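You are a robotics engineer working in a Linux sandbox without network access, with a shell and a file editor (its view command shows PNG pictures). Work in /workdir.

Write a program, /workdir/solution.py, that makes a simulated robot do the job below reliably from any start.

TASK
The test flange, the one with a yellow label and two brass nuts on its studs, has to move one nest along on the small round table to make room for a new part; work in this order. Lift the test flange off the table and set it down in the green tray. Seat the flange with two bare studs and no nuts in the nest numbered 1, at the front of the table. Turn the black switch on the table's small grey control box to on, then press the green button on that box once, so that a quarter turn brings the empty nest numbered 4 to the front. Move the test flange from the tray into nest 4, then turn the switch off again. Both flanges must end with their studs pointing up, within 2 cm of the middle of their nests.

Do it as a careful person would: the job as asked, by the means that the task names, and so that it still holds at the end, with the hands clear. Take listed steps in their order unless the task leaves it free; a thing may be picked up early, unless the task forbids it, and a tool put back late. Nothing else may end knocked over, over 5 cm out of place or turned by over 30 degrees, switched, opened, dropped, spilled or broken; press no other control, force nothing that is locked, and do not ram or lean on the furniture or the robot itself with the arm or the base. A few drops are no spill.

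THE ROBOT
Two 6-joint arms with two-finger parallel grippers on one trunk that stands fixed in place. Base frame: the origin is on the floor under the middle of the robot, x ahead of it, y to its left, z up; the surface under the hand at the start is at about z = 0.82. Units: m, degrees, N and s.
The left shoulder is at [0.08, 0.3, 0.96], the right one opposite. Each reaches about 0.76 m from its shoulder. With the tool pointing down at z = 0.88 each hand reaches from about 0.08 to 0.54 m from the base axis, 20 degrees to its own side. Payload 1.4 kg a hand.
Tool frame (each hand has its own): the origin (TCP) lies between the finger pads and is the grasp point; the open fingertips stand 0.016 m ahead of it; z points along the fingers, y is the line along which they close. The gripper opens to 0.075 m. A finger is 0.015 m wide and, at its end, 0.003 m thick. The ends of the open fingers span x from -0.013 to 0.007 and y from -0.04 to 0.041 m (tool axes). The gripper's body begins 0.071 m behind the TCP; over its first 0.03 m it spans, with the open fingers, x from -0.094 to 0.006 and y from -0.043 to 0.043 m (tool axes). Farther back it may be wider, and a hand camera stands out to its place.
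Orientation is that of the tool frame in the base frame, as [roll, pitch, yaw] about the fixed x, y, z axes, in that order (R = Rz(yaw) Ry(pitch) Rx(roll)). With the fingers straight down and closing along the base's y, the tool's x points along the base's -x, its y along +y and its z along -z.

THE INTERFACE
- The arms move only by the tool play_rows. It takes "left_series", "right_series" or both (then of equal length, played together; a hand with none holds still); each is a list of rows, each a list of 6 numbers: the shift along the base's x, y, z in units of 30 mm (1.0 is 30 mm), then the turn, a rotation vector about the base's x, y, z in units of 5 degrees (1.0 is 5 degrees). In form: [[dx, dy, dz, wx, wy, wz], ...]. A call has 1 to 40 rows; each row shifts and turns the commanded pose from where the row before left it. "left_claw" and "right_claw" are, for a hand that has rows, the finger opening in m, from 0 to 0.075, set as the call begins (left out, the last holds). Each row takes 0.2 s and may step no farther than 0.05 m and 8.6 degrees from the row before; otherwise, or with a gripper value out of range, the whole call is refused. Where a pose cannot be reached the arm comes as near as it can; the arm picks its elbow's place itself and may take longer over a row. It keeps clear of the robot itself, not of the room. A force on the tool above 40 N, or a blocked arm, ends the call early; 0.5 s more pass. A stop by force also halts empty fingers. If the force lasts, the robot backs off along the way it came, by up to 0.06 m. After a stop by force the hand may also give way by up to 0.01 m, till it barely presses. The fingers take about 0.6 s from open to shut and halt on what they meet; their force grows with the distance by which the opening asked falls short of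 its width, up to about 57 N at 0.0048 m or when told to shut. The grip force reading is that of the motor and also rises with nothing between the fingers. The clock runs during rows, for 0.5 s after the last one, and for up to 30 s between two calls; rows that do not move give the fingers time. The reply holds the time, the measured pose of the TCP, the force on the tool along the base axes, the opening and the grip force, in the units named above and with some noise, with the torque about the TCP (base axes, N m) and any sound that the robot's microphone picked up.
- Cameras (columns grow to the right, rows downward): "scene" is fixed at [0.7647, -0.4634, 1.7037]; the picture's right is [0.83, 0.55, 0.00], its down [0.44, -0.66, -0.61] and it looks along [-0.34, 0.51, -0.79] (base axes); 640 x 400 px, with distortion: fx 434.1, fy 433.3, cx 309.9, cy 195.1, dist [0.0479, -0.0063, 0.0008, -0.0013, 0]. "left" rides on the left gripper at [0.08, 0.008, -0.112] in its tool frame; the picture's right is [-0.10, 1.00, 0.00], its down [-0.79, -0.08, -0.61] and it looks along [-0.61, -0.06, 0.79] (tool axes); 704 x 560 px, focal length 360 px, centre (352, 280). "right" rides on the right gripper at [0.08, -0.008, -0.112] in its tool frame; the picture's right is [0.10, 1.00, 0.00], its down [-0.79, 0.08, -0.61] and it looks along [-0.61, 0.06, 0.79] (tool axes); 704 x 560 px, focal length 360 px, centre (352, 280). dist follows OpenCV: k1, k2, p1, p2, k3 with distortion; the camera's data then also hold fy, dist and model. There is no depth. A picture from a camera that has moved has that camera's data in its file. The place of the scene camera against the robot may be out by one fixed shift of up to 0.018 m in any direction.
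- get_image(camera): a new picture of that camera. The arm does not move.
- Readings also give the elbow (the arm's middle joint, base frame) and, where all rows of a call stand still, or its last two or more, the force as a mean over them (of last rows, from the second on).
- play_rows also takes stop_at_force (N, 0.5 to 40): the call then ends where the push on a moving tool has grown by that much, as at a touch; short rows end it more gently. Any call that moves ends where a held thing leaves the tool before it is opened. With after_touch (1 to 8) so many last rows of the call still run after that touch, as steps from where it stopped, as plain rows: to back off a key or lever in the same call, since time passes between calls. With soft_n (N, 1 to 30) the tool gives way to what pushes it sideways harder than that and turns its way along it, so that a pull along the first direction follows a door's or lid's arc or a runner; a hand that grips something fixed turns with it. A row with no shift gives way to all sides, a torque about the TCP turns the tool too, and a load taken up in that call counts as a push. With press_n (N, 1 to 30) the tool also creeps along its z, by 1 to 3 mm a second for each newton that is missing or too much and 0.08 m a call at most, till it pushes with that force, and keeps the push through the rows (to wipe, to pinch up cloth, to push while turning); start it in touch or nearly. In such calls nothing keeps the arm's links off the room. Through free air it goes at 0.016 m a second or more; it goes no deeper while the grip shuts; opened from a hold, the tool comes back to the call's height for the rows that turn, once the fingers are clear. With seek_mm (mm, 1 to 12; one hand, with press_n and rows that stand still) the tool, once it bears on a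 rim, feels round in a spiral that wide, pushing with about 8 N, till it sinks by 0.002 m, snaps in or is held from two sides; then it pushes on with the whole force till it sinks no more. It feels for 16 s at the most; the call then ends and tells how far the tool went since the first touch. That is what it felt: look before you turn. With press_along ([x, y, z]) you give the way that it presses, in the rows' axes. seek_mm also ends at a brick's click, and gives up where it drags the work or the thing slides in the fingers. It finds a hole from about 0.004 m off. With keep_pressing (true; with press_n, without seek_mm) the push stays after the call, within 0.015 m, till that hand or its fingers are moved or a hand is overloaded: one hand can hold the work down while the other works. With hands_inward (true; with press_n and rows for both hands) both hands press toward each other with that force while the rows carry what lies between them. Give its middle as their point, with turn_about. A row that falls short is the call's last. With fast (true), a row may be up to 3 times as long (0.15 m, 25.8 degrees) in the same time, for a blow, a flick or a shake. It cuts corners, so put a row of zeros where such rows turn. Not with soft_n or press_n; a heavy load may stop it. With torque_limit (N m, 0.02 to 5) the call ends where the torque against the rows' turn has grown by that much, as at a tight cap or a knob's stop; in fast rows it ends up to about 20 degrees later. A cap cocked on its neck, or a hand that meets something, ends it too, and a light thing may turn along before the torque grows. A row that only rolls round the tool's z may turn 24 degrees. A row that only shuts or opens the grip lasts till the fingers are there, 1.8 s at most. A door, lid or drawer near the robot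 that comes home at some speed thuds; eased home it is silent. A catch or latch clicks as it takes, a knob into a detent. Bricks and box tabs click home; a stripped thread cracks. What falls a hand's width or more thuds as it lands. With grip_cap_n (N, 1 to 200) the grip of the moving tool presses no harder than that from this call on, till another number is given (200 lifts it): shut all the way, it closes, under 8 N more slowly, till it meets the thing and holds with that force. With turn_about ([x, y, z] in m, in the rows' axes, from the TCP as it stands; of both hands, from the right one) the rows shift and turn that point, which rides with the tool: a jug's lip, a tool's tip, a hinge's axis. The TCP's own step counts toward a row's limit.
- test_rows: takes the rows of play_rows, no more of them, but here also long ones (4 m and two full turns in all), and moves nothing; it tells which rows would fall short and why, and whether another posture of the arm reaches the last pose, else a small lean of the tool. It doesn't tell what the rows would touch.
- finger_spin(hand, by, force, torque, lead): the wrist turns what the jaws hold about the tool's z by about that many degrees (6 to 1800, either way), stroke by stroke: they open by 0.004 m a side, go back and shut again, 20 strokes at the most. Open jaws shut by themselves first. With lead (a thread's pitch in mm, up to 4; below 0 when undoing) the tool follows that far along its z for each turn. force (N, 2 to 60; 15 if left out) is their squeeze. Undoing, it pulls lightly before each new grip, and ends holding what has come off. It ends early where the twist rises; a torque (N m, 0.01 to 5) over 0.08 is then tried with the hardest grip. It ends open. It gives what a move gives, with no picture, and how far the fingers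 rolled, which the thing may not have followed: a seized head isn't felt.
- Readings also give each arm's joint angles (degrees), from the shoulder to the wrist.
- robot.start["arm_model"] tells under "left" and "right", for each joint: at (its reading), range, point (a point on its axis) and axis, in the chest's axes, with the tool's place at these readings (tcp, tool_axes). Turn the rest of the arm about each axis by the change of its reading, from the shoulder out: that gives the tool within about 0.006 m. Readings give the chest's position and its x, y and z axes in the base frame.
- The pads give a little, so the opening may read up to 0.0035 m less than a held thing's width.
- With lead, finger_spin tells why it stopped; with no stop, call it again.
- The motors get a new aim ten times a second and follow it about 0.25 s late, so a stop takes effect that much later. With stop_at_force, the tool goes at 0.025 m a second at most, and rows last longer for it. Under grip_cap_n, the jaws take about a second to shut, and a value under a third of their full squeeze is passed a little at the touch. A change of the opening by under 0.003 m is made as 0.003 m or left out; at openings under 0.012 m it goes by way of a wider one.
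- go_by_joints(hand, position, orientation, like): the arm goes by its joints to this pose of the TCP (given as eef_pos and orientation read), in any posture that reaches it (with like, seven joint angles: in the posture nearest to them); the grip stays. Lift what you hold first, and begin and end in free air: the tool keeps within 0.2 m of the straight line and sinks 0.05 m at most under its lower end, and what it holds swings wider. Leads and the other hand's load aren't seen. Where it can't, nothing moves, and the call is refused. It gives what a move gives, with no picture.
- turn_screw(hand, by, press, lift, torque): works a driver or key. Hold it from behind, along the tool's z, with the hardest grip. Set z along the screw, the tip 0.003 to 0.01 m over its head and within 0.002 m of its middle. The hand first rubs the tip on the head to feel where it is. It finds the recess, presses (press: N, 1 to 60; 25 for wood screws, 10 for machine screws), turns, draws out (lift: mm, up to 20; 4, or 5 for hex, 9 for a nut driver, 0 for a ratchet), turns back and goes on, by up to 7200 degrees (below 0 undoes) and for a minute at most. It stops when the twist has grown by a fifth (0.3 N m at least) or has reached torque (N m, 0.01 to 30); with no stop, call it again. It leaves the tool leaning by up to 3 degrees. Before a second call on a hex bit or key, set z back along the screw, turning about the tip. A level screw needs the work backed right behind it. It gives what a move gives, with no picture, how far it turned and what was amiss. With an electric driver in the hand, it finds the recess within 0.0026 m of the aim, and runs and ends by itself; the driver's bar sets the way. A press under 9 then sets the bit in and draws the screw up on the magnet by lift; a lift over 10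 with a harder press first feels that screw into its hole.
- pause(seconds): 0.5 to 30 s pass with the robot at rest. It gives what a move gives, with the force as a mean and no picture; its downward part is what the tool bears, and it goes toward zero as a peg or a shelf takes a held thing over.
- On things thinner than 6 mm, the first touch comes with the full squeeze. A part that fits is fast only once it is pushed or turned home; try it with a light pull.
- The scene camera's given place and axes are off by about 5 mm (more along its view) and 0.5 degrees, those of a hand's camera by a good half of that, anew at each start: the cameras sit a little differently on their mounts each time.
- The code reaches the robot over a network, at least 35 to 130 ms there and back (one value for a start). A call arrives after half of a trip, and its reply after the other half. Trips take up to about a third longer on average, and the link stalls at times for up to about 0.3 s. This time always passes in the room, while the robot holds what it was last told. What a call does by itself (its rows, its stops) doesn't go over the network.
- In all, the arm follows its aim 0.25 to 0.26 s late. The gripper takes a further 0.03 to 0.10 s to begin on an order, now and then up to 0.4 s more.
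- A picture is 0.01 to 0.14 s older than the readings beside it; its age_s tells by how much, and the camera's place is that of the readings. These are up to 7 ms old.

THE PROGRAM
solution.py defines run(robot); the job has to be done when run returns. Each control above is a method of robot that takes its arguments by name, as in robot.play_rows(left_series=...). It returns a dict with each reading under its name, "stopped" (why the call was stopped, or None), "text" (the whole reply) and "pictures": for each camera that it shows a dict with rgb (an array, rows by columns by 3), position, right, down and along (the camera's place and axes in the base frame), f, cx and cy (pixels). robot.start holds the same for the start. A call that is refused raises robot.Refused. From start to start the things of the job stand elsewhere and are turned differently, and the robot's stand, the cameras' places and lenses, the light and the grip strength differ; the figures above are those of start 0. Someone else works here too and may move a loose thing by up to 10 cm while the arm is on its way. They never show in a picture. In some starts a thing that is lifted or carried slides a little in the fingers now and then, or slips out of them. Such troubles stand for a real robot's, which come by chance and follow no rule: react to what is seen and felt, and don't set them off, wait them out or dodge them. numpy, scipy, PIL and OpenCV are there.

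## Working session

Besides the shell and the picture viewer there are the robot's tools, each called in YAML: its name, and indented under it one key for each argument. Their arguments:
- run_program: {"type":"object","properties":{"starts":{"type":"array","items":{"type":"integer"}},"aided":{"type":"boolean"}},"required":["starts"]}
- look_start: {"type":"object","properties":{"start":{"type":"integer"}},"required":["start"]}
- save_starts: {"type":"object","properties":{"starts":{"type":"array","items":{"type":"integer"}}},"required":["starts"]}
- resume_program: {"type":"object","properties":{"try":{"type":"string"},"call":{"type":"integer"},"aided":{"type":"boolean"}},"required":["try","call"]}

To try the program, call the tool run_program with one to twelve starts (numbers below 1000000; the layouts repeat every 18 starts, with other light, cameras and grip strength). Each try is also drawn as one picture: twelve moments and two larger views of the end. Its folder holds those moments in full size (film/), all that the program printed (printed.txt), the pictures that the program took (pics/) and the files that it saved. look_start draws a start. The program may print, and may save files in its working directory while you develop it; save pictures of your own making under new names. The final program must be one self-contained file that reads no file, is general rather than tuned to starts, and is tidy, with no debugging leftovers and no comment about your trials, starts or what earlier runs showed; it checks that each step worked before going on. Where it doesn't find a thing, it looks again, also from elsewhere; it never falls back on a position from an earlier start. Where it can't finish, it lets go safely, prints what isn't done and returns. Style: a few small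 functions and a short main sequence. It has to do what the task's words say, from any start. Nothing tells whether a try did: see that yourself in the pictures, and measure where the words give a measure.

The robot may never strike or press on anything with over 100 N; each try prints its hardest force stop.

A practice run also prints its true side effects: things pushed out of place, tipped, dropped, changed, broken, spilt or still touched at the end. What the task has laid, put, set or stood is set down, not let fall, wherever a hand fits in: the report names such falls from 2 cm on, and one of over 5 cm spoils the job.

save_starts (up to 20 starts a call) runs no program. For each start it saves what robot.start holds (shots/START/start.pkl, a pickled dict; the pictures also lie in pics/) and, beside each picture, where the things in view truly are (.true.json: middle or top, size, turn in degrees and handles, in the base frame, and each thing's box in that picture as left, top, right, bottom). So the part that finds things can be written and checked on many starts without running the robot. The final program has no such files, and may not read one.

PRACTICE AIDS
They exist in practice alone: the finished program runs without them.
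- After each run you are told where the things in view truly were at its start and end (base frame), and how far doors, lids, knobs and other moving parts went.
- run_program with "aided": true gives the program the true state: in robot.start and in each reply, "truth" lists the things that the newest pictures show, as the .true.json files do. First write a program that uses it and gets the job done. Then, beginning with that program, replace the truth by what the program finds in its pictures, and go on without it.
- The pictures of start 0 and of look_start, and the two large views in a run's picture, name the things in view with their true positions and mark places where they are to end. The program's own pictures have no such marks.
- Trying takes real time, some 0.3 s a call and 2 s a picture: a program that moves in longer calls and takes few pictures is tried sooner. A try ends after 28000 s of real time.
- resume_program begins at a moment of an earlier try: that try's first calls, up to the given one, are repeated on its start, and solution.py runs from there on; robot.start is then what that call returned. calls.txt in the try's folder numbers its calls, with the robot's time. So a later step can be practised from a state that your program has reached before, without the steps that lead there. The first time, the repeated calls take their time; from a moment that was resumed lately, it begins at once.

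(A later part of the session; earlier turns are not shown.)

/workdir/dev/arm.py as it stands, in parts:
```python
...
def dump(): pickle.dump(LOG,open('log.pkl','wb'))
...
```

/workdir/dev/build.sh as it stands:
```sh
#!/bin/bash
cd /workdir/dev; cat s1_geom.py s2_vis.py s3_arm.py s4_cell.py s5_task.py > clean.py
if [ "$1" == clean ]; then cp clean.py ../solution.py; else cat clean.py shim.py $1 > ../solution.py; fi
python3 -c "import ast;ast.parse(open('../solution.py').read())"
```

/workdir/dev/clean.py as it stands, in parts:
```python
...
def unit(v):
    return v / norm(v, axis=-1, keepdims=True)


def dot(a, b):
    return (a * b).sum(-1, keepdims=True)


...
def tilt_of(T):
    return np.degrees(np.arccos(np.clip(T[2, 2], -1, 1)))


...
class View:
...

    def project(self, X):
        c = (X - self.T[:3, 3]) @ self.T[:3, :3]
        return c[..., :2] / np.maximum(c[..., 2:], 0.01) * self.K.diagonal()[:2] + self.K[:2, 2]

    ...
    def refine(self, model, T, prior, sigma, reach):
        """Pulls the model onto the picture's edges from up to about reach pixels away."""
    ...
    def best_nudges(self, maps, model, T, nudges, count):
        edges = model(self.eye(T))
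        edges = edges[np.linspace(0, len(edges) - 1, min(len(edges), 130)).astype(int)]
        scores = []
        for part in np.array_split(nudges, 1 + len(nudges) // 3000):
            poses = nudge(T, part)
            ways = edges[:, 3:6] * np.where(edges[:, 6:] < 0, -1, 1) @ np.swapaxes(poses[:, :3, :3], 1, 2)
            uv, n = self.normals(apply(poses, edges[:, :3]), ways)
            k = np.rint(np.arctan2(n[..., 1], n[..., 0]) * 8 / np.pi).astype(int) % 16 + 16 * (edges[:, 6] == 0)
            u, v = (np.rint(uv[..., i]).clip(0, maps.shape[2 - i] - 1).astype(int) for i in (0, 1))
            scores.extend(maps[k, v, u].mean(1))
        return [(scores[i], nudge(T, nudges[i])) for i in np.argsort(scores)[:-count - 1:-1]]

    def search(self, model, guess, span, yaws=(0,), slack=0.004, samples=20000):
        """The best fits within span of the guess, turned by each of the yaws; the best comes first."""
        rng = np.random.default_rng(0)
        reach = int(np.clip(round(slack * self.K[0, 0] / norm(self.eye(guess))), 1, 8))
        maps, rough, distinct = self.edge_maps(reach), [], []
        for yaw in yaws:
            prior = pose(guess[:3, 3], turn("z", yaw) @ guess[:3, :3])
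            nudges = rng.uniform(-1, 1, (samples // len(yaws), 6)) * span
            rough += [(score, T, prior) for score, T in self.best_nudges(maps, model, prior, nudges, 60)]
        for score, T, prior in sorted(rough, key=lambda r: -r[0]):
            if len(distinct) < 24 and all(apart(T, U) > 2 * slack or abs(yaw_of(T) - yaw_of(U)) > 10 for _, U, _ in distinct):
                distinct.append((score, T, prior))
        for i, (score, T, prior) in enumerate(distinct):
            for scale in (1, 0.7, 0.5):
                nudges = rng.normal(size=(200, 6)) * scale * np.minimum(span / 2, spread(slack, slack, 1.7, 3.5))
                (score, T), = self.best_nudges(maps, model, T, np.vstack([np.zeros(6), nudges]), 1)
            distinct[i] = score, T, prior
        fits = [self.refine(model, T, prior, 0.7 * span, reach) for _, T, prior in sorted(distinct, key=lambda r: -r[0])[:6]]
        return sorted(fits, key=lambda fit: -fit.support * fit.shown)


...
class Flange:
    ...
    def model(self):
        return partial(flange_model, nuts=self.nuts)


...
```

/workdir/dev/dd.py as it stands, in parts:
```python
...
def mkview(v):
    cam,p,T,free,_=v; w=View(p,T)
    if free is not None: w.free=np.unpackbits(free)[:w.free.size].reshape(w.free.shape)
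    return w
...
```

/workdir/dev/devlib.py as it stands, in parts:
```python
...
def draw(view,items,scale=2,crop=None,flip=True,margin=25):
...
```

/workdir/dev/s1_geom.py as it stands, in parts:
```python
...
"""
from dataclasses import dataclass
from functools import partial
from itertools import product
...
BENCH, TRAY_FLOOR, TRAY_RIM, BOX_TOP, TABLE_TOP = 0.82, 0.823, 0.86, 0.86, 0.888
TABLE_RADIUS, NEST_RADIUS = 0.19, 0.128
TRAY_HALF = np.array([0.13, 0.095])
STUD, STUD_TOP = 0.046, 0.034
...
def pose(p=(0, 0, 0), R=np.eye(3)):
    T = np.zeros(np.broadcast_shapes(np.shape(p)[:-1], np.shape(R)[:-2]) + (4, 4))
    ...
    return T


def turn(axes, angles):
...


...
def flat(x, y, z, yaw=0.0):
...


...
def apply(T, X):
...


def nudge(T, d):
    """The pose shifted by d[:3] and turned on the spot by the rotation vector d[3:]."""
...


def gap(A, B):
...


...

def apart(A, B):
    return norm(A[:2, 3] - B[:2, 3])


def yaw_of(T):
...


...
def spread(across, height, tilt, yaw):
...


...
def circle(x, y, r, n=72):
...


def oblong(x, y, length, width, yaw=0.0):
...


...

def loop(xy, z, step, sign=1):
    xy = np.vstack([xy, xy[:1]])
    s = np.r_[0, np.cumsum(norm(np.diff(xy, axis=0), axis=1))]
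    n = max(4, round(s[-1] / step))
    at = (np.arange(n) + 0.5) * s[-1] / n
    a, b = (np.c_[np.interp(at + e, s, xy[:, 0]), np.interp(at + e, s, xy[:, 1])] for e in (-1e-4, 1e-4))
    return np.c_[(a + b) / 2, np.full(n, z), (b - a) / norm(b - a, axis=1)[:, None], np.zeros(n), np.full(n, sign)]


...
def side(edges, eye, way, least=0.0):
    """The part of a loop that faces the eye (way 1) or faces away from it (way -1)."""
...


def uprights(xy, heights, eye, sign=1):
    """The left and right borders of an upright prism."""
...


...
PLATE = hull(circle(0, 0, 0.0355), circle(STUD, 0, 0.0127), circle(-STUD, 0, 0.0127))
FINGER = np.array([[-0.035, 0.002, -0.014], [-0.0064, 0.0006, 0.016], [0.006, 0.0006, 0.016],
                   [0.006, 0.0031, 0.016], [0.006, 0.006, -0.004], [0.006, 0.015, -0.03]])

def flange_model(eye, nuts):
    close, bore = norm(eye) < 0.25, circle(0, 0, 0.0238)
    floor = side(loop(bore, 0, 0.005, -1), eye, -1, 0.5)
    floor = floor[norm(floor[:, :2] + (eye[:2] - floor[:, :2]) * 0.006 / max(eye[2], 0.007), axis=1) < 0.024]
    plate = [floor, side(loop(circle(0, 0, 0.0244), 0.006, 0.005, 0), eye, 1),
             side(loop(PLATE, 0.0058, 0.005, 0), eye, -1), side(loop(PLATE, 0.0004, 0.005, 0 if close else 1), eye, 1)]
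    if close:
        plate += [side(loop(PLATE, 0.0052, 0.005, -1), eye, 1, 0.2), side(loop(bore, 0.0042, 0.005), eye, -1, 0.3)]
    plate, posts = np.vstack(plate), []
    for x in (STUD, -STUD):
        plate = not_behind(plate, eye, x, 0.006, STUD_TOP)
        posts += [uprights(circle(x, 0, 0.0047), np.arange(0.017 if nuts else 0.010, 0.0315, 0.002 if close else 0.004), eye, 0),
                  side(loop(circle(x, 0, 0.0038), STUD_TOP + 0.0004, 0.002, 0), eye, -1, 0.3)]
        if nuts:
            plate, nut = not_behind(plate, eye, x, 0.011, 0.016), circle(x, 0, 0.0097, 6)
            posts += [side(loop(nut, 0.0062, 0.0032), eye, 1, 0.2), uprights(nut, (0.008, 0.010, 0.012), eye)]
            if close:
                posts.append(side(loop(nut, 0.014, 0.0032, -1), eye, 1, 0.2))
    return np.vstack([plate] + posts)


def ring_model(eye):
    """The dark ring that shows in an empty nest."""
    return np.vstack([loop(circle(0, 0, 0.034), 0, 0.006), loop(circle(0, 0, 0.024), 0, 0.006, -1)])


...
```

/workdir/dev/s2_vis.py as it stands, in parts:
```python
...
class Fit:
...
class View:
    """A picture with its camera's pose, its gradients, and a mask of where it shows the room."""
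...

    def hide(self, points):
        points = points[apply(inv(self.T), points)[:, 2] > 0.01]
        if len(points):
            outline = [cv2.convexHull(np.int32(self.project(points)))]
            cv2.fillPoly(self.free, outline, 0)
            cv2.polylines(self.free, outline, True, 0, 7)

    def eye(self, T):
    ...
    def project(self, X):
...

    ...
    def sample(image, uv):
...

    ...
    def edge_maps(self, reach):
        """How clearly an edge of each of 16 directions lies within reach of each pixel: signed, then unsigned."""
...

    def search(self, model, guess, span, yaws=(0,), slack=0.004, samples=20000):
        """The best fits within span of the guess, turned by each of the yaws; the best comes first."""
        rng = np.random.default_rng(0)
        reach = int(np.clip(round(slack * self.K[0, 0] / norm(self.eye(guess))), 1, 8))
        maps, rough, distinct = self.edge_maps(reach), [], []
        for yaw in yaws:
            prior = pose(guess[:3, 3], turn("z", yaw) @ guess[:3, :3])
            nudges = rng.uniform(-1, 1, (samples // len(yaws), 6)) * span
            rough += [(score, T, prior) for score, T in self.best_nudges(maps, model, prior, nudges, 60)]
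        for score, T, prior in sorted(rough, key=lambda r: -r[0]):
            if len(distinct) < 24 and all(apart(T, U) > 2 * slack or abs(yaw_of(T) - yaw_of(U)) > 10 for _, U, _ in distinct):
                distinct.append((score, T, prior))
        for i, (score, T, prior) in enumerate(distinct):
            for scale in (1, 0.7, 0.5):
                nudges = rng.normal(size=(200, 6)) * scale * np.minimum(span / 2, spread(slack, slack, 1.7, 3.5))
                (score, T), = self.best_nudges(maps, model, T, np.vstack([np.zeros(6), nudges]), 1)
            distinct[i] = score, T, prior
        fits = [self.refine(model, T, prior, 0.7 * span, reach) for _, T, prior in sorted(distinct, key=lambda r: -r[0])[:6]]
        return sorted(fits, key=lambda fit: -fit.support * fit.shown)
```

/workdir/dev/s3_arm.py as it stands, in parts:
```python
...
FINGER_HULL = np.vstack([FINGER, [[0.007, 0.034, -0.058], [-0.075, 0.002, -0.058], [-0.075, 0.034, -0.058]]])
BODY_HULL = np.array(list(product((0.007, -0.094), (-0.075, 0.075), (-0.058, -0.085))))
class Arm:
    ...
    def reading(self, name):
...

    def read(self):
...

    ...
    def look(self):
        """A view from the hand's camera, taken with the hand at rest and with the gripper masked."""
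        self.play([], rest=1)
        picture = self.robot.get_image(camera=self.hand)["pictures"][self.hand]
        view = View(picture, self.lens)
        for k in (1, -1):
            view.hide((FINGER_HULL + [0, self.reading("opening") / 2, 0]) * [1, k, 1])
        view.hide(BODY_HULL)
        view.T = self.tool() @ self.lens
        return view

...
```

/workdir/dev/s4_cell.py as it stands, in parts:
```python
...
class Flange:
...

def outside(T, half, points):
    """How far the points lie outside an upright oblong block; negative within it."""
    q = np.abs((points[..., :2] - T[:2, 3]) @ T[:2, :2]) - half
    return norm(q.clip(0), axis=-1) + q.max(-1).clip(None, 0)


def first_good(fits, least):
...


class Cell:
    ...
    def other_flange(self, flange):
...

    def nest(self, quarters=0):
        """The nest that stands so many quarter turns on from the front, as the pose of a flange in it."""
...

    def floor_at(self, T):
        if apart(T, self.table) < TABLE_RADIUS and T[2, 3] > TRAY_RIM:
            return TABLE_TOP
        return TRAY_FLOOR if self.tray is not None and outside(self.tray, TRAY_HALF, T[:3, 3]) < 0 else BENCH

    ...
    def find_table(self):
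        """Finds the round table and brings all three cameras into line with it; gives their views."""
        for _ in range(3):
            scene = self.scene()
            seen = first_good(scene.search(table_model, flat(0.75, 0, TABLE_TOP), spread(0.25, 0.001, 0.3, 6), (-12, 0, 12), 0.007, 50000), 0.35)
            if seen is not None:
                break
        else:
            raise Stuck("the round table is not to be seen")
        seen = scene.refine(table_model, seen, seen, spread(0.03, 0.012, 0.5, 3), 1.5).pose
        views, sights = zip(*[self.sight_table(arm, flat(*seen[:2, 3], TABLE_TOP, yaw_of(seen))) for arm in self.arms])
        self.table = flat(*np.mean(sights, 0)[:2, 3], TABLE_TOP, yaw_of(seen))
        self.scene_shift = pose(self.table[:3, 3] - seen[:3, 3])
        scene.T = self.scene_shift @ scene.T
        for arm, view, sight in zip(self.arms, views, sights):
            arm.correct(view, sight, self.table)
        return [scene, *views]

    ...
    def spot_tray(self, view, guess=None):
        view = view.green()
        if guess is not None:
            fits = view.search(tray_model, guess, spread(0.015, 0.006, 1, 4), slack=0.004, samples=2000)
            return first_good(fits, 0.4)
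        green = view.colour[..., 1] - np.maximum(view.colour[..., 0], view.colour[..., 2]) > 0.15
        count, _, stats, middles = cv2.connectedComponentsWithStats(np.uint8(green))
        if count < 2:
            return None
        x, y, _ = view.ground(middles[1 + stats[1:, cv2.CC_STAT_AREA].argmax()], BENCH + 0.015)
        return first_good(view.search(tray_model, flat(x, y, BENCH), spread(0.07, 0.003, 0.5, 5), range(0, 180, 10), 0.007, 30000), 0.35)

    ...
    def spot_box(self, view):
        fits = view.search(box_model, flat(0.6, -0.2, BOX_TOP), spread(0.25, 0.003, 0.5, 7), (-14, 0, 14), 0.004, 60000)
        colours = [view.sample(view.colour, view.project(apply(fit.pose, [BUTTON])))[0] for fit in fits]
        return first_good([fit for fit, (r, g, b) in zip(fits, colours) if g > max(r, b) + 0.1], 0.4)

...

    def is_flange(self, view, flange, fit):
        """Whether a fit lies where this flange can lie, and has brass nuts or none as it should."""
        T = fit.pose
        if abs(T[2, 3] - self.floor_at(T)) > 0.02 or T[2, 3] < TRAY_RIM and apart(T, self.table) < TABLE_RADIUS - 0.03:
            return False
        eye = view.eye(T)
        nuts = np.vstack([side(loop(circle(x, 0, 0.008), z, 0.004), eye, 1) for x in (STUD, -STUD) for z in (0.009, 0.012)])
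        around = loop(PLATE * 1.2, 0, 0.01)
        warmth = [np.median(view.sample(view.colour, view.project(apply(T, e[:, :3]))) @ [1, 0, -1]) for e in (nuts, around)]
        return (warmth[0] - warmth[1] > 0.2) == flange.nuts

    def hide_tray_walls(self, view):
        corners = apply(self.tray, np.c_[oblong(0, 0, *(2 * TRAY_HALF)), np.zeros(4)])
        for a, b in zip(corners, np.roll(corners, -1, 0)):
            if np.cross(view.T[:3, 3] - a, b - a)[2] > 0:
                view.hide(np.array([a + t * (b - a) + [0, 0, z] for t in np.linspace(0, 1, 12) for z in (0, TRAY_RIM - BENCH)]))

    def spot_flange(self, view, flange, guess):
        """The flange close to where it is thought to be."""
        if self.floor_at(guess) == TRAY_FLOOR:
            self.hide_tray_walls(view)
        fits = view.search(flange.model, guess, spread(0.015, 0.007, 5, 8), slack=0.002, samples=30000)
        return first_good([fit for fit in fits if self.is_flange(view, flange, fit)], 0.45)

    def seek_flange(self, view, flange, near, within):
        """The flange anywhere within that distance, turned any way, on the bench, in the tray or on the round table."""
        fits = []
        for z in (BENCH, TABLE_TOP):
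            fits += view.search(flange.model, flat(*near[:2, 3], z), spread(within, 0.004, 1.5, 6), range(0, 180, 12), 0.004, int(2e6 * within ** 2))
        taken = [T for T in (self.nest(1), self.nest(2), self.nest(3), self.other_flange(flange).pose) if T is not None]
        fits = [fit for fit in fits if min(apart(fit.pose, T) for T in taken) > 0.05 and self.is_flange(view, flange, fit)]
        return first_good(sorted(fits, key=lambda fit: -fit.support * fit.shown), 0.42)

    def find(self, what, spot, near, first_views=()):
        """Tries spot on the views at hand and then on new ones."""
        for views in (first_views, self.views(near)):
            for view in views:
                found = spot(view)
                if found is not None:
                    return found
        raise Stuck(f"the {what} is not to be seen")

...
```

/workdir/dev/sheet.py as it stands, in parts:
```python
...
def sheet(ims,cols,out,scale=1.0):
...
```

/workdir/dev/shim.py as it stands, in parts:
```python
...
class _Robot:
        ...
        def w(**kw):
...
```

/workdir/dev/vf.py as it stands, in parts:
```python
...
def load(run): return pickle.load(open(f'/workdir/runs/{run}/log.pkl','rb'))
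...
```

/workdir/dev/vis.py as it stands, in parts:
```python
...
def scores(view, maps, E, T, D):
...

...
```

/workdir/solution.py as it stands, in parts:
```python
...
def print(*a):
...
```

View /workdir/v/a.png

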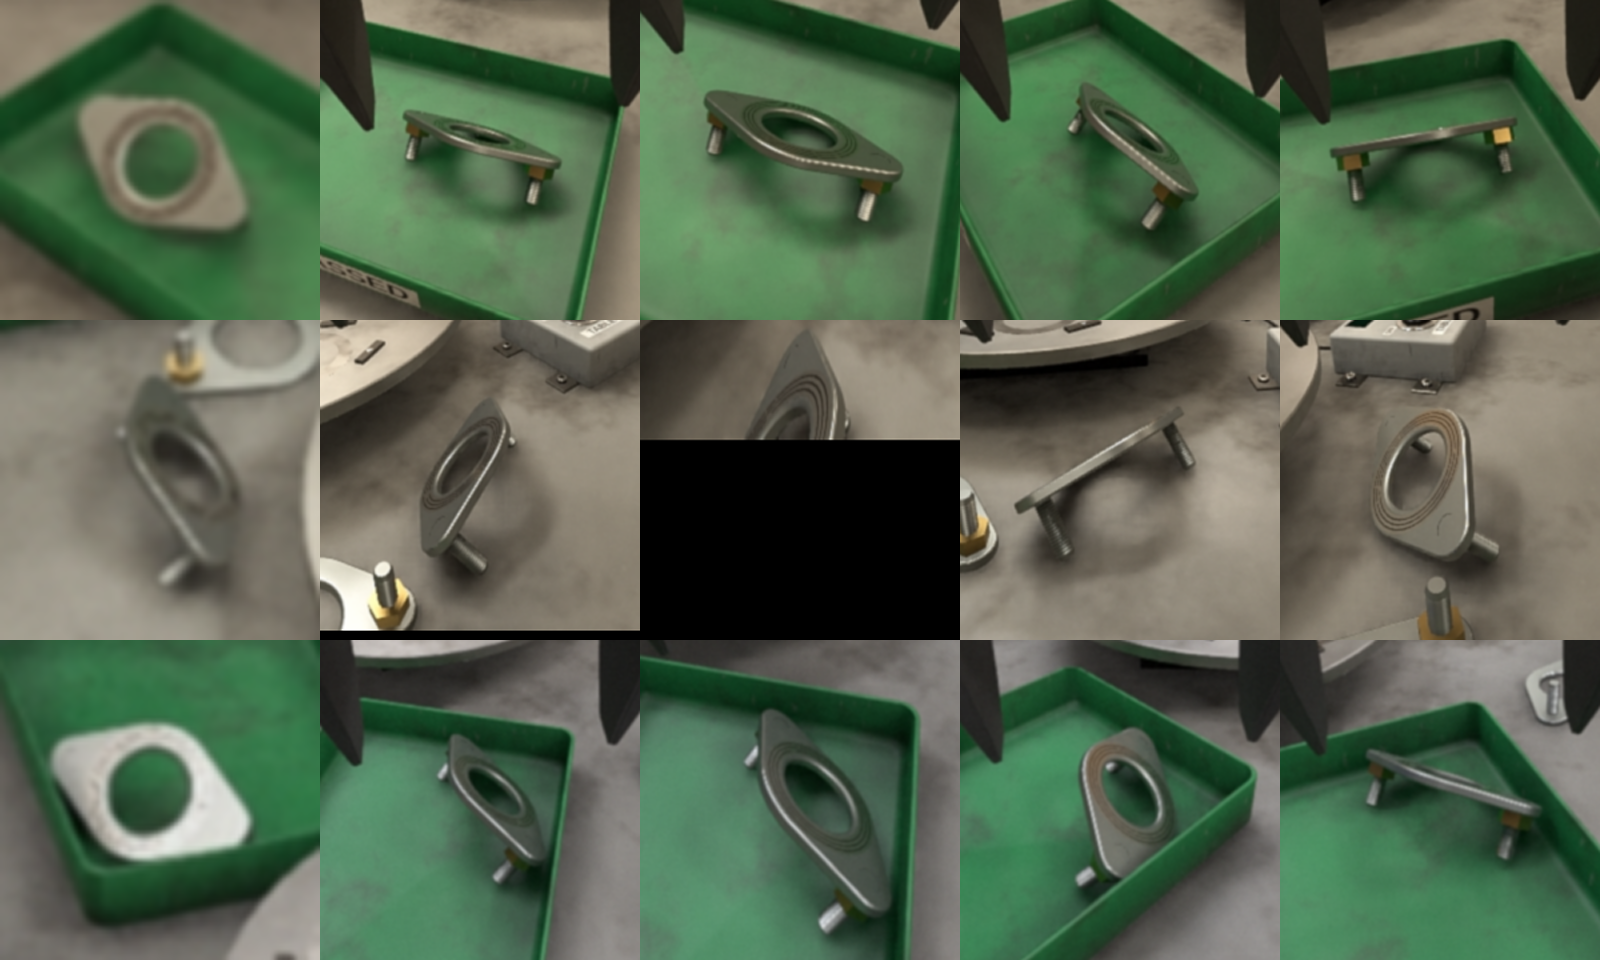

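```bash
cd /workdir/dev; python3 - <<'E'
import re
def sub(f,a,b,n=1):
    s=open(f).read(); assert s.count(a)>=1,(f,a); 
    if n==1: assert s.count(a)==1,(f,a,s.count(a))
    open(f,'w').write(s.replace(a,b))
# ---- s1
sub('s1_geom.py','from dataclasses import dataclass\n','from copy import copy\nfrom dataclasses import dataclass\n')
sub('s1_geom.py','''def apart(A, B):''','''def turned(T, yaws):
    """The pose turned on the spot about the upright by each of the yaws."""
    return nudge(T, np.radians(np.outer(yaws, np.eye(6)[5])))


def apart(A, B):''')
sub('s1_geom.py','''def flange_model(eye, nuts):
    close, bore''','''def resting(R):
    """The poses of a flange that is turned by R and touches the height zero."""
    return pose((R[..., 2, :] @ FLANGE.T).min(-1)[..., None] * [0, 0, -1], R)


def flange_model(eye, nuts):
    return top_model(eye, nuts) if eye[2] > 0.003 else underside_model(eye, nuts)


def top_model(eye, nuts):
    close, bore''')
sub('s1_geom.py','''def ring_model(eye):''','''def underside_model(eye, nuts):
    plate = [side(loop(PLATE, 0.0003, 0.005, 0), eye, -1), side(loop(PLATE, 0.0056, 0.005, 0), eye, 1),
             side(loop(circle(0, 0, 0.0244), 0.0002, 0.005, 0), eye, 1)]
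    beyond = [side(loop(circle(0, 0, 0.0238), 0.0056, 0.005, 0), eye, -1, 0.5)]
    for x in (STUD, -STUD):
        beyond += [uprights(circle(x, 0, 0.0047), np.arange(0.016 if nuts else 0.008, 0.0325, 0.003), eye, 0),
                   side(loop(circle(x, 0, 0.004), STUD_TOP, 0.003, 0), eye, 1, 0.3)]
        if nuts:
            beyond.append(uprights(circle(x, 0, 0.009), (0.008, 0.012), eye, 0))
    beyond = np.vstack(beyond)
    crossing = beyond[:, :2] + (eye[:2] - beyond[:, :2]) * (beyond[:, 2:3] - 0.003) / (beyond[:, 2:3] - eye[2])
    sides = ConvexHull(PLATE).equations
    clear = (norm(crossing, axis=1) < 0.0235) | ((crossing @ sides[:, :2].T + sides[:, 2]).max(1) > 0.002)
    return np.vstack(plate + [beyond[clear]])


def ring_model(eye):''')
sub('s1_geom.py','''FINGER = np.array''','''FLANGE = np.vstack([prism(PLATE, 0, 0.006)] + [prism(circle(x, 0, 0.004, 8), STUD_TOP) for x in (STUD, -STUD)])
FINGER = np.array''')
sub('s1_geom.py','''def loop(xy, z''','''def prism(xy, *heights):
    return np.vstack([np.c_[xy, np.full(len(xy), z)] for z in heights])


def loop(xy, z''')
# ---- s2
sub('s2_vis.py','''    def hide(self, points):
        points = points[apply(inv(self.T), points)[:, 2] > 0.01]
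        if len(points):
            outline = [cv2.convexHull(np.int32(self.project(points)))]
            cv2.fillPoly(self.free, outline, 0)
            cv2.polylines(self.free, outline, True, 0, 7)
''','''    def without(self, bodies):
        """The same view with the hull of each set of points masked."""
        view = copy(self)
        view.free = self.free.copy()
        for points in bodies:
            points = points[apply(inv(self.T), points)[:, 2] > 0.01]
            if len(points):
                outline = [cv2.convexHull(np.int32(self.project(points)))]
                cv2.fillPoly(view.free, outline, 0)
                cv2.polylines(view.free, outline, True, 0, 7)
        return view
''')
sub('s2_vis.py','''    def search(self, model, guess, span, yaws=(0,), slack=0.004, samples=20000):
        """The best fits within span of the guess, turned by each of the yaws; the best comes first."""
        rng = np.random.default_rng(0)
        reach = int(np.clip(round(slack * self.K[0, 0] / norm(self.eye(guess))), 1, 8))
        maps, rough, distinct = self.edge_maps(reach), [], []
        for yaw in yaws:
            prior = pose(guess[:3, 3], turn("z", yaw) @ guess[:3, :3])
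            nudges = rng.uniform(-1, 1, (samples // len(yaws), 6)) * span
''','''    def search(self, model, guesses, span, slack=0.004, samples=20000):
        """The best fits within span of one guess or of several; the best comes first."""
        rng, guesses = np.random.default_rng(0), guesses.reshape(-1, 4, 4)
        reach = int(np.clip(round(slack * self.K[0, 0] / norm(self.eye(guesses[0]))), 1, 8))
        maps, rough, distinct = self.edge_maps(reach), [], []
        for prior in guesses:
            nudges = rng.uniform(-1, 1, (samples // len(guesses), 6)) * span
''')
sub('s2_vis.py','''            if len(distinct) < 24 and all(apart(T, U) > 2 * slack or abs(yaw_of(T) - yaw_of(U)) > 10 for _, U, _ in distinct):''','''            if len(distinct) < 24 and all(apart(T, U) > 2 * slack or norm(gap(T, U)[3:]) > 0.2 for _, U, _ in distinct):''')
# ---- s3
sub('s3_arm.py','''        view = View(picture, self.lens)
        for k in (1, -1):
            view.hide((FINGER_HULL + [0, self.reading("opening") / 2, 0]) * [1, k, 1])
        view.hide(BODY_HULL)
''','''        finger = FINGER_HULL + [0, self.reading("opening") / 2, 0]
        view = View(picture, self.lens).without([finger, finger * [1, -1, 1], BODY_HULL])
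''')
# ---- s4
sub('s4_cell.py','flat(0.75, 0, TABLE_TOP), spread(0.25, 0.001, 0.3, 6), (-12, 0, 12), 0.007, 50000)','turned(flat(0.75, 0, TABLE_TOP), (-12, 0, 12)), spread(0.25, 0.001, 0.3, 6), 0.007, 50000)')
sub('s4_cell.py','flat(x, y, BENCH), spread(0.07, 0.003, 0.5, 5), range(0, 180, 10), 0.007, 30000)','turned(flat(x, y, BENCH), range(0, 180, 10)), spread(0.07, 0.003, 0.5, 5), 0.007, 30000)')
sub('s4_cell.py','flat(0.6, -0.2, BOX_TOP), spread(0.25, 0.003, 0.5, 7), (-14, 0, 14), 0.004, 60000)','turned(flat(0.6, -0.2, BOX_TOP), (-14, 0, 14)), spread(0.25, 0.003, 0.5, 7), 0.004, 60000)')
sub('s4_cell.py','and T[2, 3] > TRAY_RIM:\n            return TABLE_TOP','and T[2, 3] > TABLE_TOP - 0.015:\n            return TABLE_TOP')
s=open('s4_cell.py').read(); a=s.index('    def is_flange'); b=s.index('    def find(self')
s=s[:a]+'''    def is_flange(self, view, flange, fit):
        """Whether a fit rests on something and, if the foot of a stud shows, has brass nuts or none as it should."""
        T, eye = fit.pose, view.eye(fit.pose)
        if abs(apply(T, FLANGE)[:, 2].min() - self.floor_at(T)) > 0.02:
            return False
        nuts = np.vstack([side(loop(circle(x, 0, 0.008), z, 0.004), eye, 1) for x in (STUD, -STUD) for z in (0.009, 0.012)])
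        pixels = [view.project(apply(T, edges[:, :3])) for edges in (nuts, loop(PLATE * 1.2, 0, 0.01))]
        warmth = [(view.sample(view.colour, uv) @ [1, 0, -1])[view.sample(view.free, uv) > 0] for uv in pixels]
        if eye[2] < 0.02 or min(map(len, warmth)) < 5:
            return True
        return (np.median(warmth[0]) - np.median(warmth[1]) > 0.2) == flange.nuts

    def cleared(self, view, flange, T):
        """The view without the things that can hide a flange near T or be taken for it."""
        others = (self.nest(1), self.nest(2), self.nest(3), self.other_flange(flange).pose)
        bodies = [apply(U, FLANGE) for U in others if U is not None and apart(U, T) > 0.03]
        if T[2, 3] < TABLE_TOP - 0.015:
            bodies += [apply(self.table, prism(circle(0, 0, TABLE_RADIUS), 0, -0.012)), apply(self.box, prism(BOX, 0, BENCH - BOX_TOP))]
        return view.without(bodies)

    def walls_between(self, eye, T):
        corners = apply(self.tray, prism(oblong(0, 0, *(2 * TRAY_HALF)), 0))
        return [prism(np.linspace(a, b, 12)[:, :2], BENCH, TRAY_RIM) for a, b in zip(corners, np.roll(corners, -1, 0))
                if np.cross(eye - a, b - a)[2] * np.cross(T[:3, 3] - a, b - a)[2] < 0]

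    def spot_flange(self, view, flange, guess):
        """The flange close to where it is thought to be."""
        view = self.cleared(view, flange, guess)
        if self.floor_at(guess) < TABLE_TOP:
            view = view.without(self.walls_between(view.T[:3, 3], guess))
        fits = view.search(flange.model, guess, spread(0.015, 0.007, 5, 8), slack=0.002, samples=30000)
        return first_good([fit for fit in fits if self.is_flange(view, flange, fit)], 0.45)

    def seek_flange(self, view, flange, near, within, rests):
        """The flange anywhere within that distance, resting in one of these ways on the bench, in the tray or on the round table."""
        fits = []
        for z in (BENCH, TABLE_TOP):
            clear = self.cleared(view, flange, flat(*near[:2, 3], z))
            found = clear.search(flange.model, flat(*near[:2, 3], z) @ rests, spread(within, 0.004, 1.5, 6), 0.004, int(1.3e5 * within ** 2 * len(rests)))
            fits += [fit for fit in found if self.is_flange(clear, flange, fit)]
        self.fits = sorted(fits, key=lambda fit: -fit.support * fit.shown)
        return first_good(sorted(fits, key=lambda fit: -fit.support * fit.shown), 0.42)

'''+s[b:]
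s=s.replace('''def outside(T, half, points):''','''BOX = oblong(0.012, -0.025, 0.112, 0.132)
UPRIGHT = turned(np.eye(4), range(0, 180, 12))
STUDS_DOWN = turned(resting(turn("x", 138.4)), range(0, 360, 12))


def outside(T, half, points):''')
open('s4_cell.py','w').write(s)
E
./build.sh clean; cp old/clean_011.py ../solution.py; nproc
cat > d1.py <<'E'
exec(open('/workdir/dev/dd.py').read().split("if __name__")[0])
from multiprocessing import Pool
cv2.setNumThreads(1)
C=pickle.load(open('tipped.pkl','rb'))
def mkcell(c):
    cell=Cell.__new__(Cell); cell.test, cell.bare = Flange("test flange", True, 2.3, 0.0165), Flange("bare flange", False, 2.1, 0.0125)
    cell.table,cell.tray,cell.box=c['table'],c['tray'],c['box']
    fl=cell.test if c['name']=='test flange' else cell.bare; o=c['other']; ot=cell.other_flange(fl)
    ot.pose=flat(*o['centre'],o['yaw'])@pose(R=turn('x',o['tilt']))@pose((0,0,-.017))
    return cell,fl
def job(a):
    i,j=a; c=C[i]; cell,fl=mkcell(c); v=mkview(c['views'][j]); ct=np.array(c['views'][j][4]['centre'])
    near=flat(*(ct[:2]+np.random.default_rng(i).uniform(-.08,.08,2)),BENCH); out=[]
    for rests in (UPRIGHT,STUDS_DOWN):
        cell.seek_flange(v,fl,near,.16,rests); f=[f for f in cell.fits if f.shown>.4]
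        out.append(f[0] if f else Fit(np.eye(4),0,0))
    return i,j,[(f.pose,f.support,f.shown,norm(apply(f.pose,[0,0,.017])-ct)) for f in out]
if __name__=='__main__':
    t=time.time(); R=Pool().map(job,[(i,j) for i,c in enumerate(C) for j in range(len(c['views']))],1); pickle.dump(R,open('d1.pkl','wb'))
    for i,c in enumerate(C):
        r=[x[2] for x in R if x[0]==i]
        best=max(r[1:],key=lambda x:x[1][1]*x[1][2])[1][0]; ds=np.degrees(np.arctan2(-best[1,2],-best[0,2]))
        print(f"{i:2d} t{c['truth']['tilt']:3d} down{ds:5.0f} |",' '.join(f"{x[0][1]*100:2.0f}/{x[1][1]*100:2.0f}({min(99,x[1][3]*1000):2.0f})" for x in r))
    print(time.time()-t)
E
OMP_NUM_THREADS=1 python3 d1.py
```

```text
2
 0 t138 down  -47 |  0/76( 6)  0/39(99)  0/72( 7)  0/39(99)  0/ 0(99)  0/67( 9)  0/ 0(99)  0/88( 7)  0/28(99)
 1 t138 down   38 | 29/58(99) 24/69( 1) 24/15(58) 27/68( 3) 24/57( 2) 33/65( 2) 28/21(99) 28/70( 1) 26/66( 3)
 2 t138 down  177 |  0/40(69)  0/79( 7)  0/82( 5)  0/74( 8)  0/62( 3)  0/75( 5)  0/20(99)  0/ 0(99)  0/74( 6)
 3 t138 down   -6 | 34/90( 7) 27/60( 7) 13/68( 6) 25/63( 7) 27/59( 3) 28/62( 7) 27/72( 7) 28/65( 7) 31/59( 6)
 4 t138 down  -95 |  0/89(13)  0/51( 6)  0/57( 9)  0/60( 3)  0/60( 4)  0/81( 8)  0/ 0(99)  0/70(12)  0/53(15)
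 5 t138 down  -33 | 29/61( 2) 33/67( 6) 28/63( 5) 32/67( 6) 25/59( 2) 26/64( 3) 26/58( 3) 28/62( 1) 30/66( 3)
 6 t 42 down  -93 |  0/83(27) 14/27(52)  0/18(66) 21/28(52)  0/52(99)  0/43(28)  0/36(99)  0/38(26)  0/ 0(99)
 7 t138 down   -9 | 30/49(99) 26/44( 5) 24/42( 8) 30/65( 3) 27/68( 5) 33/68( 1) 28/75( 1) 29/68( 2) 31/67( 2)
 8 t138 down  158 |  0/57( 4)  0/81( 3)  0/87( 3)  0/83( 5)  0/80( 3)  0/65( 6)  0/49(99)  0/63( 3)  0/84( 6)
 9 t138 down -145 | 33/62( 4) 24/59( 4) 31/40(99) 27/65( 5) 23/57( 1) 37/80( 5) 29/80( 6) 33/82( 4) 29/81( 3)
10 t138 down  -23 |  0/78( 8)  0/58( 6)  0/65( 8)  0/44(82)  0/60( 9)  0/64(10)  0/65(13)  0/49(80)  0/48(96)
11 t138 down   20 | 20/38(99) 28/63( 5) 28/68( 5) 19/43(99) 39/41( 8) 28/21(99) 22/28(99) 26/28(99) 28/48(99)
12 t138 down  -29 |  0/90( 5)  0/56( 4)  0/66( 4)  0/60( 4)  0/52( 2)  0/50( 3)  0/49(99)  0/58( 3)  0/68( 3)
13 t138 down    8 | 33/44(99) 27/51( 7) 28/68( 5) 33/59( 4) 25/59( 2) 31/58(99) 29/49(99) 28/25(99) 32/59( 4)
14 t138 down  156 |  0/38(99)  0/90( 6) 17/32(99)  0/81( 3)  0/80( 4)  0/ 0(99)  0/ 0(99)  0/23(99)  0/ 0(99)
15 t 71 down  140 | 29/30(99) 22/47(38) 24/28(99) 31/50(38) 21/23(33) 25/39(37) 26/19(99) 27/44(99) 28/51(39)
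16 t138 down  -29 |  0/85(10)  0/61( 5)  0/67( 7)  0/ 0(99)  0/ 0(99)  0/49(99)  0/51(99)  0/61( 8)  0/ 0(99)
17 t138 down   35 | 25/63( 6) 22/69( 3) 25/24(99) 24/52( 6) 28/54( 5) 30/61( 4) 26/62( 6) 26/62( 3) 23/62( 6)
455.3556854724884
```

```bash
cd /workdir/dev; cat > d2.py <<'E'
exec(open('/workdir/dev/d1.py').read().split("if __name__=='__main__':\n    t=")[0])
R=pickle.load(open('d1.pkl','rb')); ims=[]
for i,j,(u,d) in R:
    c=C[i]; v=mkview(c['views'][j]); e=v.eye(d[0]); el=np.degrees(np.arcsin(e[2]/norm(e)))
    if d[3]>.02 and d[1]>.4 and c['truth']['tilt']>100:
        print(i,j,f"q {d[1]:.2f} shown {d[2]:.2f} elev {el:.0f} z {d[0][2,3]:.3f}")
        cell,fl=mkcell(c); im=draw(v,[(fl.model,d[0])],scale=2 if j==0 else 1,crop=True,flip=j>0,margin=60); im=cv2.resize(im,None,fx=260/max(im.shape),fy=260/max(im.shape)); cv2.putText(im,f"{i} {j}",(5,18),0,.6,(0,255,255),2); ims.append(im)
sheet(ims,6,'/workdir/v/a.png')
print([ (round(d[1],2),int(np.degrees(np.arcsin(unit(mkview(C[i]['views'][j]).eye(d[0]))[2])))) for i,j,(u,d) in R if d[3]<.02 and d[1]<.58])
E
python3 d2.py
```

```text
1 0 q 0.58 shown 0.82 elev -3 z 0.848
2 0 q 0.40 shown 0.98 elev -12 z 0.848
7 0 q 0.49 shown 0.77 elev -3 z 0.848
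8 6 q 0.49 shown 1.00 elev 2 z 0.849
10 3 q 0.44 shown 1.00 elev 1 z 0.849
10 7 q 0.49 shown 0.99 elev 1 z 0.847
10 8 q 0.48 shown 1.00 elev 1 z 0.848
11 3 q 0.43 shown 1.00 elev 1 z 0.848
11 8 q 0.48 shown 1.00 elev 2 z 0.848
12 6 q 0.49 shown 1.00 elev -3 z 0.848
13 0 q 0.44 shown 0.97 elev -4 z 0.848
13 5 q 0.58 shown 1.00 elev 1 z 0.849
13 6 q 0.49 shown 0.99 elev 2 z 0.849
16 5 q 0.49 shown 1.00 elev 2 z 0.848
16 6 q 0.51 shown 1.00 elev 2 z 0.847
[(np.float64(0.57), -36), (np.float64(0.51), -22), (np.float64(0.57), -30), (np.float64(0.53), -36), (np.float64(0.58), -28), (np.float64(0.44), -5), (np.float64(0.42), -8), (np.float64(0.57), -14), (np.float64(0.57), -18), (np.float64(0.41), -11), (np.float64(0.56), -9), (np.float64(0.52), -8), (np.float64(0.5), -26), (np.float64(0.58), -39), (np.float64(0.51), -14), (np.float64(0.52), 2), (np.float64(0.54), -34)]
```

View /workdir/v/a.png

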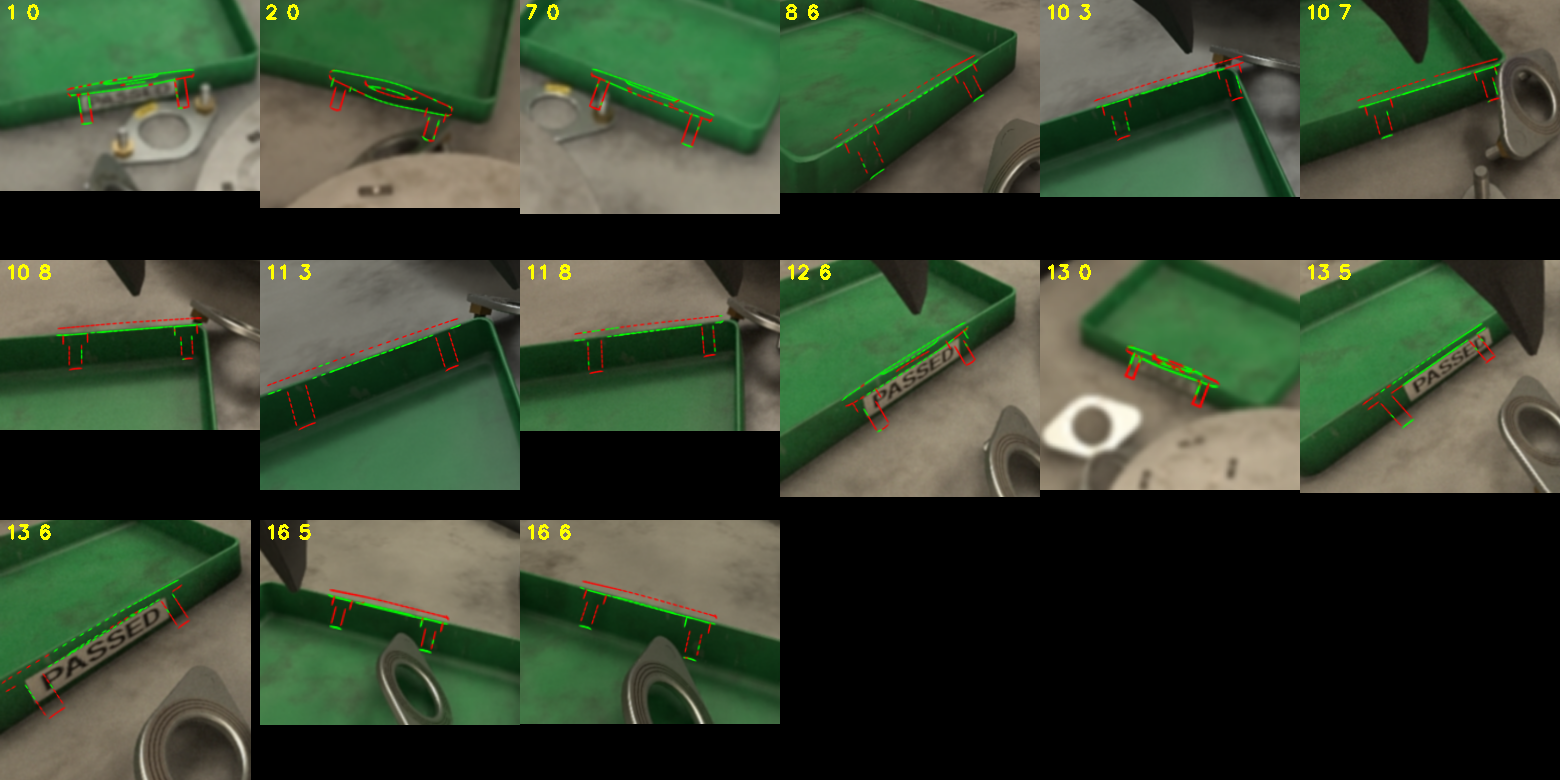

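```bash
cd /workdir/dev; cat > d3.py <<'E'
exec(open('/workdir/dev/d1.py').read().split("if __name__=='__main__':\n    t=")[0])
c=C[3]; cell,fl=mkcell(c); v=mkview(c['views'][1]); T=flat(.484,-.028,BENCH)@STUDS_DOWN[7]
maps=v.edge_maps(5); print(maps.dtype,maps.shape)
def tm(f,n=20):
    t=time.time()
    for _ in range(n): f()
    return (time.time()-t)/n*1000
print('maps',tm(lambda:v.edge_maps(5),2))
print('model under',tm(lambda:fl.model(np.array([.1,.1,-.2]))),len(fl.model(np.array([.1,.1,-.2]))),'top',tm(lambda:fl.model(np.array([.1,.1,.2]))),len(fl.model(np.array([.1,.1,.2]))))
for n in (200,3000):
    nd=np.random.uniform(-1,1,(n,6))*.03
    print(n,tm(lambda:v.best_nudges(maps,fl.model,T,nd,60),5),tm(lambda:v.best_nudges(maps,fl.model,T,nd,1),5))
print('refine',tm(lambda:v.refine(fl.model,T,T,np.ones(6)*.02,5),3))
E
OMP_NUM_THREADS=1 python3 d3.py
```

```text
float32 (32, 560, 704)
maps 142.16315746307373
model under 0.6888508796691895 87 top 0.7317662239074707 164
200 3.094816207885742 2.2884368896484375
3000 25.882291793823242 24.79848861694336
refine 10.695536931355795
```

```bash
cd /workdir/dev; python3 - <<'E'
def sub(f,a,b):
    s=open(f).read(); assert s.count(a)==1,(f,a,s.count(a)); open(f,'w').write(s.replace(a,b))
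sub('s2_vis.py','''        return [(scores[i], nudge(T, nudges[i])) for i in np.argsort(scores)[:-count - 1:-1]]''','''        best = np.argsort(scores)[:-count - 1:-1]
        return list(zip(np.take(scores, best), nudge(T, nudges[best])))''')
sub('s2_vis.py','self.best_nudges(maps, model, prior, nudges, 60)]','self.best_nudges(maps, model, prior, nudges, max(2, 60 // len(guesses)))]')
sub('s2_vis.py','''        for score, T, prior in sorted(rough, key=lambda r: -r[0]):
            if len(distinct) < 24 and all(''','''        for score, T, prior in sorted(rough, key=lambda r: -r[0]):
            if len(distinct) < 24 and all(''')
s=open('s4_cell.py').read(); a=s.index('    def seek_flange'); b=s.index('    def find(self')
s=s[:a]+'''    def seek_flange(self, view, flange, near, within, rests):
        """The flange anywhere within that distance, resting in one of these ways on the bench, in the tray or on the round table."""
        tiles = near[:2, 3] + list(product(np.arange(0.04 - within, within, 0.08), repeat=2))
        beyond, fits = norm(tiles - self.table[:2, 3], axis=1) - TABLE_RADIUS, []
        for z, spots in ((BENCH, tiles[beyond > -0.06]), (TABLE_TOP, tiles[beyond < 0.03])):
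            guesses = (pose(prism(spots, z))[:, None] @ rests).reshape(-1, 4, 4)
            guesses = guesses[view.slant(guesses) > 0.25]
            if len(guesses):
                clear = self.cleared(view, flange, flat(*near[:2, 3], z))
                found = clear.search(flange.model, guesses, spread(0.042, 0.004, 5, 6), 0.004, 200 * len(guesses))
                fits += [fit for fit in found if self.is_flange(clear, flange, fit)]
        self.fits = sorted(fits, key=lambda fit: -fit.support * fit.shown)
        return first_good(sorted(fits, key=lambda fit: -fit.support * fit.shown), 0.42)

'''+s[b:]
s=s.replace('''if abs(apply(T, FLANGE)[:, 2].min() - self.floor_at(T)) > 0.02:''','''if view.slant(T) < 0.2 or abs(apply(T, FLANGE)[:, 2].min() - self.floor_at(T)) > 0.02:''')
s=s.replace('''range(0, 360, 12))
''','''range(0, 360, 12))
ANY_WAY = resting(Rotation.random(1500, random_state=0).as_matrix())
''',1)
open('s4_cell.py','w').write(s)
sub('s2_vis.py','''    def project(self, X):''','''    def slant(self, T):
        """1 where the camera looks square onto the plane z = 0 of the pose, 0 where it looks along it."""
        return np.abs(dot(unit(self.T[:3, 3] - T[..., :3, 3]), T[..., :3, 2]))[..., 0]

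    def project(self, X):''')
E
cat s1_geom.py s2_vis.py s3_arm.py s4_cell.py s5_task.py > clean.py
OMP_NUM_THREADS=1 python3 d1.py
cat > d4.py <<'E'
exec(open('/workdir/dev/d1.py').read().split("def job")[0])
def job(a):
    i,j=a; c=C[i]; cell,fl=mkcell(c); v=mkview(c['views'][j]); ct=np.array(c['views'][j][4]['centre']); t=time.time()
    near=flat(*(ct[:2]+np.random.default_rng(i).uniform(-.06,.06,2)),BENCH)
    cell.seek_flange(v,fl,near,.12,ANY_WAY); f=[f for f in cell.fits if f.shown>.4]
    f=f[0] if f else Fit(np.eye(4),0,0)
    print(i,j,f"truth tilt {c['views'][j][4]['tilt']} q {f.support:.2f} shown {f.shown:.2f} err {norm(apply(f.pose,[0,0,.017])-ct)*1000:.0f} tilt {tilt_of(f.pose):.0f} t {time.time()-t:.0f}",flush=True)
    return i,j,f.pose
if __name__=='__main__':
    R=Pool().map(job,[(6,j) for j in (0,1,2,3,4,5)]+[(15,j) for j in (0,1,3,4,5,8)],1); pickle.dump(R,open('d4.pkl','wb'))
E

```

```text
 0 t138 down  -47 |  0/76( 6)  0/ 0(99)  0/71( 5)  0/64( 9)  0/23(95)  0/67( 9)  0/23(99)  0/89( 7)  0/62( 8)
 1 t138 down   39 | 29/62( 2) 24/70( 1) 24/17(99) 29/18(99) 32/50( 4) 36/25(99) 28/33(99) 35/40(99) 29/21(15)
 2 t138 down -179 |  0/31(82)  0/80( 8)  0/82( 5)  0/76( 8)  0/63( 4)  0/77( 6)  0/18(99)  0/60( 6)  0/82( 8)
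 3 t138 down   -7 | 36/91( 6) 26/22(19) 27/70( 6) 28/21(32) 29/60( 3) 28/62( 7) 27/73( 7) 27/58( 8) 34/26(33)
 4 t138 down  -95 |  0/89(12)  0/57( 5)  0/60( 9)  0/59( 4)  0/27(38)  0/82( 8)  0/71(14)  0/67(11)  0/56(16)
 5 t138 down  -32 | 27/56( 2) 32/32(99) 28/64( 4) 34/21(72) 27/24(99) 27/64( 3) 27/63( 2) 36/62( 1) 32/11(15)
 6 t 42 down   -8 |  0/86(29)  0/26(98)  0/17(99) 19/24(99) 17/35(25)  0/ 0(99)  0/36(99)  0/38(27)  0/22(30)
 7 t138 down   -9 | 31/37(99) 30/20(99) 26/16(99) 31/24(16) 27/68( 5) 34/35(20) 29/61( 3) 27/64( 2) 34/30(15)
 8 t138 down  160 |  0/58( 6)  0/84( 4)  0/89( 3)  0/83( 5)  0/81( 3)  0/65( 6)  0/18(99)  0/18(99)  0/79( 6)
 9 t138 down -146 | 35/62( 6) 25/59( 3) 30/64( 4) 25/64( 5) 24/57( 1) 36/78( 4) 30/80( 5) 32/84( 4) 33/80( 4)
10 t138 down  -24 |  0/78( 7)  0/19(91)  0/59( 7)  0/27(30)  0/ 0(99)  0/63(10)  0/62(16)  0/58(14)  0/33(25)
11 t138 down  -14 | 20/26(99) 28/ 0(99) 24/67( 5) 16/26(27) 37/66( 7) 33/26(99) 26/33(99) 28/23(99) 25/21(99)
12 t138 down  -29 |  0/90( 5)  0/20(99)  0/64( 4)  0/23(99) 21/20(99)  0/60( 3)  0/66( 3)  0/58( 3)  0/17(20)
13 t138 down    8 | 31/32(99) 27/55( 6) 27/68( 5) 36/29(11) 26/59( 3) 30/27(12) 33/56( 2) 28/50( 3) 32/30(10)
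14 t138 down  161 |  0/39(99)  0/90( 6)  0/27(99)  0/82( 3)  0/84( 5)  0/60( 5)  0/62( 3)  0/56( 3)  0/58( 1)
15 t 71 down  173 | 26/36(99) 29/45(36) 25/30(99) 27/52(38) 22/28(31) 31/40(38) 26/11(99) 25/32(99) 27/58(38)
16 t138 down  -30 |  0/86(10)  0/23(99)  0/68( 7)  0/ 0(99)  0/ 0(99)  0/54( 8)  0/67(10)  0/63( 8)  0/27(22)
17 t138 down   35 | 27/65( 5) 26/68( 3) 26/25(99) 27/22(73) 29/56( 5) 30/25(99) 27/19(99) 27/25(99) 28/22(14)
343.3349530696869
```

```bash
cd /workdir/dev; OMP_NUM_THREADS=1 python3 d4.py
```

```text
6 0 truth tilt 42 q 0.88 shown 0.80 err 7 tilt 140 t 46
6 1 truth tilt 42 q 0.00 shown 0.00 err 1018 tilt 0 t 48
6 2 truth tilt 42 q 0.21 shown 1.00 err 112 tilt 134 t 45
6 3 truth tilt 42 q 0.00 shown 0.00 err 1018 tilt 0 t 44
6 4 truth tilt 42 q 0.00 shown 0.00 err 1018 tilt 0 t 42
6 5 truth tilt 42 q 0.00 shown 0.00 err 1018 tilt 0 t 43
15 0 truth tilt 71 q 0.34 shown 1.00 err 171 tilt 53 t 46
15 1 truth tilt 71 q 0.48 shown 0.88 err 5 tilt 70 t 49
15 3 truth tilt 71 q 0.68 shown 0.80 err 23 tilt 102 t 51
15 4 truth tilt 71 q 0.47 shown 0.90 err 5 tilt 72 t 56
15 5 truth tilt 71 q 0.47 shown 0.77 err 33 tilt 126 t 52
15 8 truth tilt 71 q 0.71 shown 0.78 err 25 tilt 106 t 52
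```

```bash
cd /workdir/dev; cat > d5.py <<'E'
exec(open('/workdir/dev/d1.py').read().split("def job")[0])
ims=[]
for i,js in ((6,(0,1,2,3,4)),(15,(0,1,3,4,8))):
    c=C[i]
    for j in js:
        v=c['views'][j]; w=mkview(v); u=w.project(np.array(c['truth']['centre'])).astype(int); r=40 if v[0]=='scene' else 130
        im=np.pad(np.uint8((np.exp(w.colour)-20).clip(0,255))[:,:,::-1],((r,r),(r,r),(0,0)))[max(0,u[1]):u[1]+2*r,max(0,u[0]):u[0]+2*r]
        im=cv2.resize(im,(300,300),interpolation=cv2.INTER_CUBIC); ims.append(im if v[0]=='scene' else im[::-1,::-1].copy())
sheet(ims,5,'/workdir/v/a.png')
E
python3 d5.py
```

```text
(no output)
```

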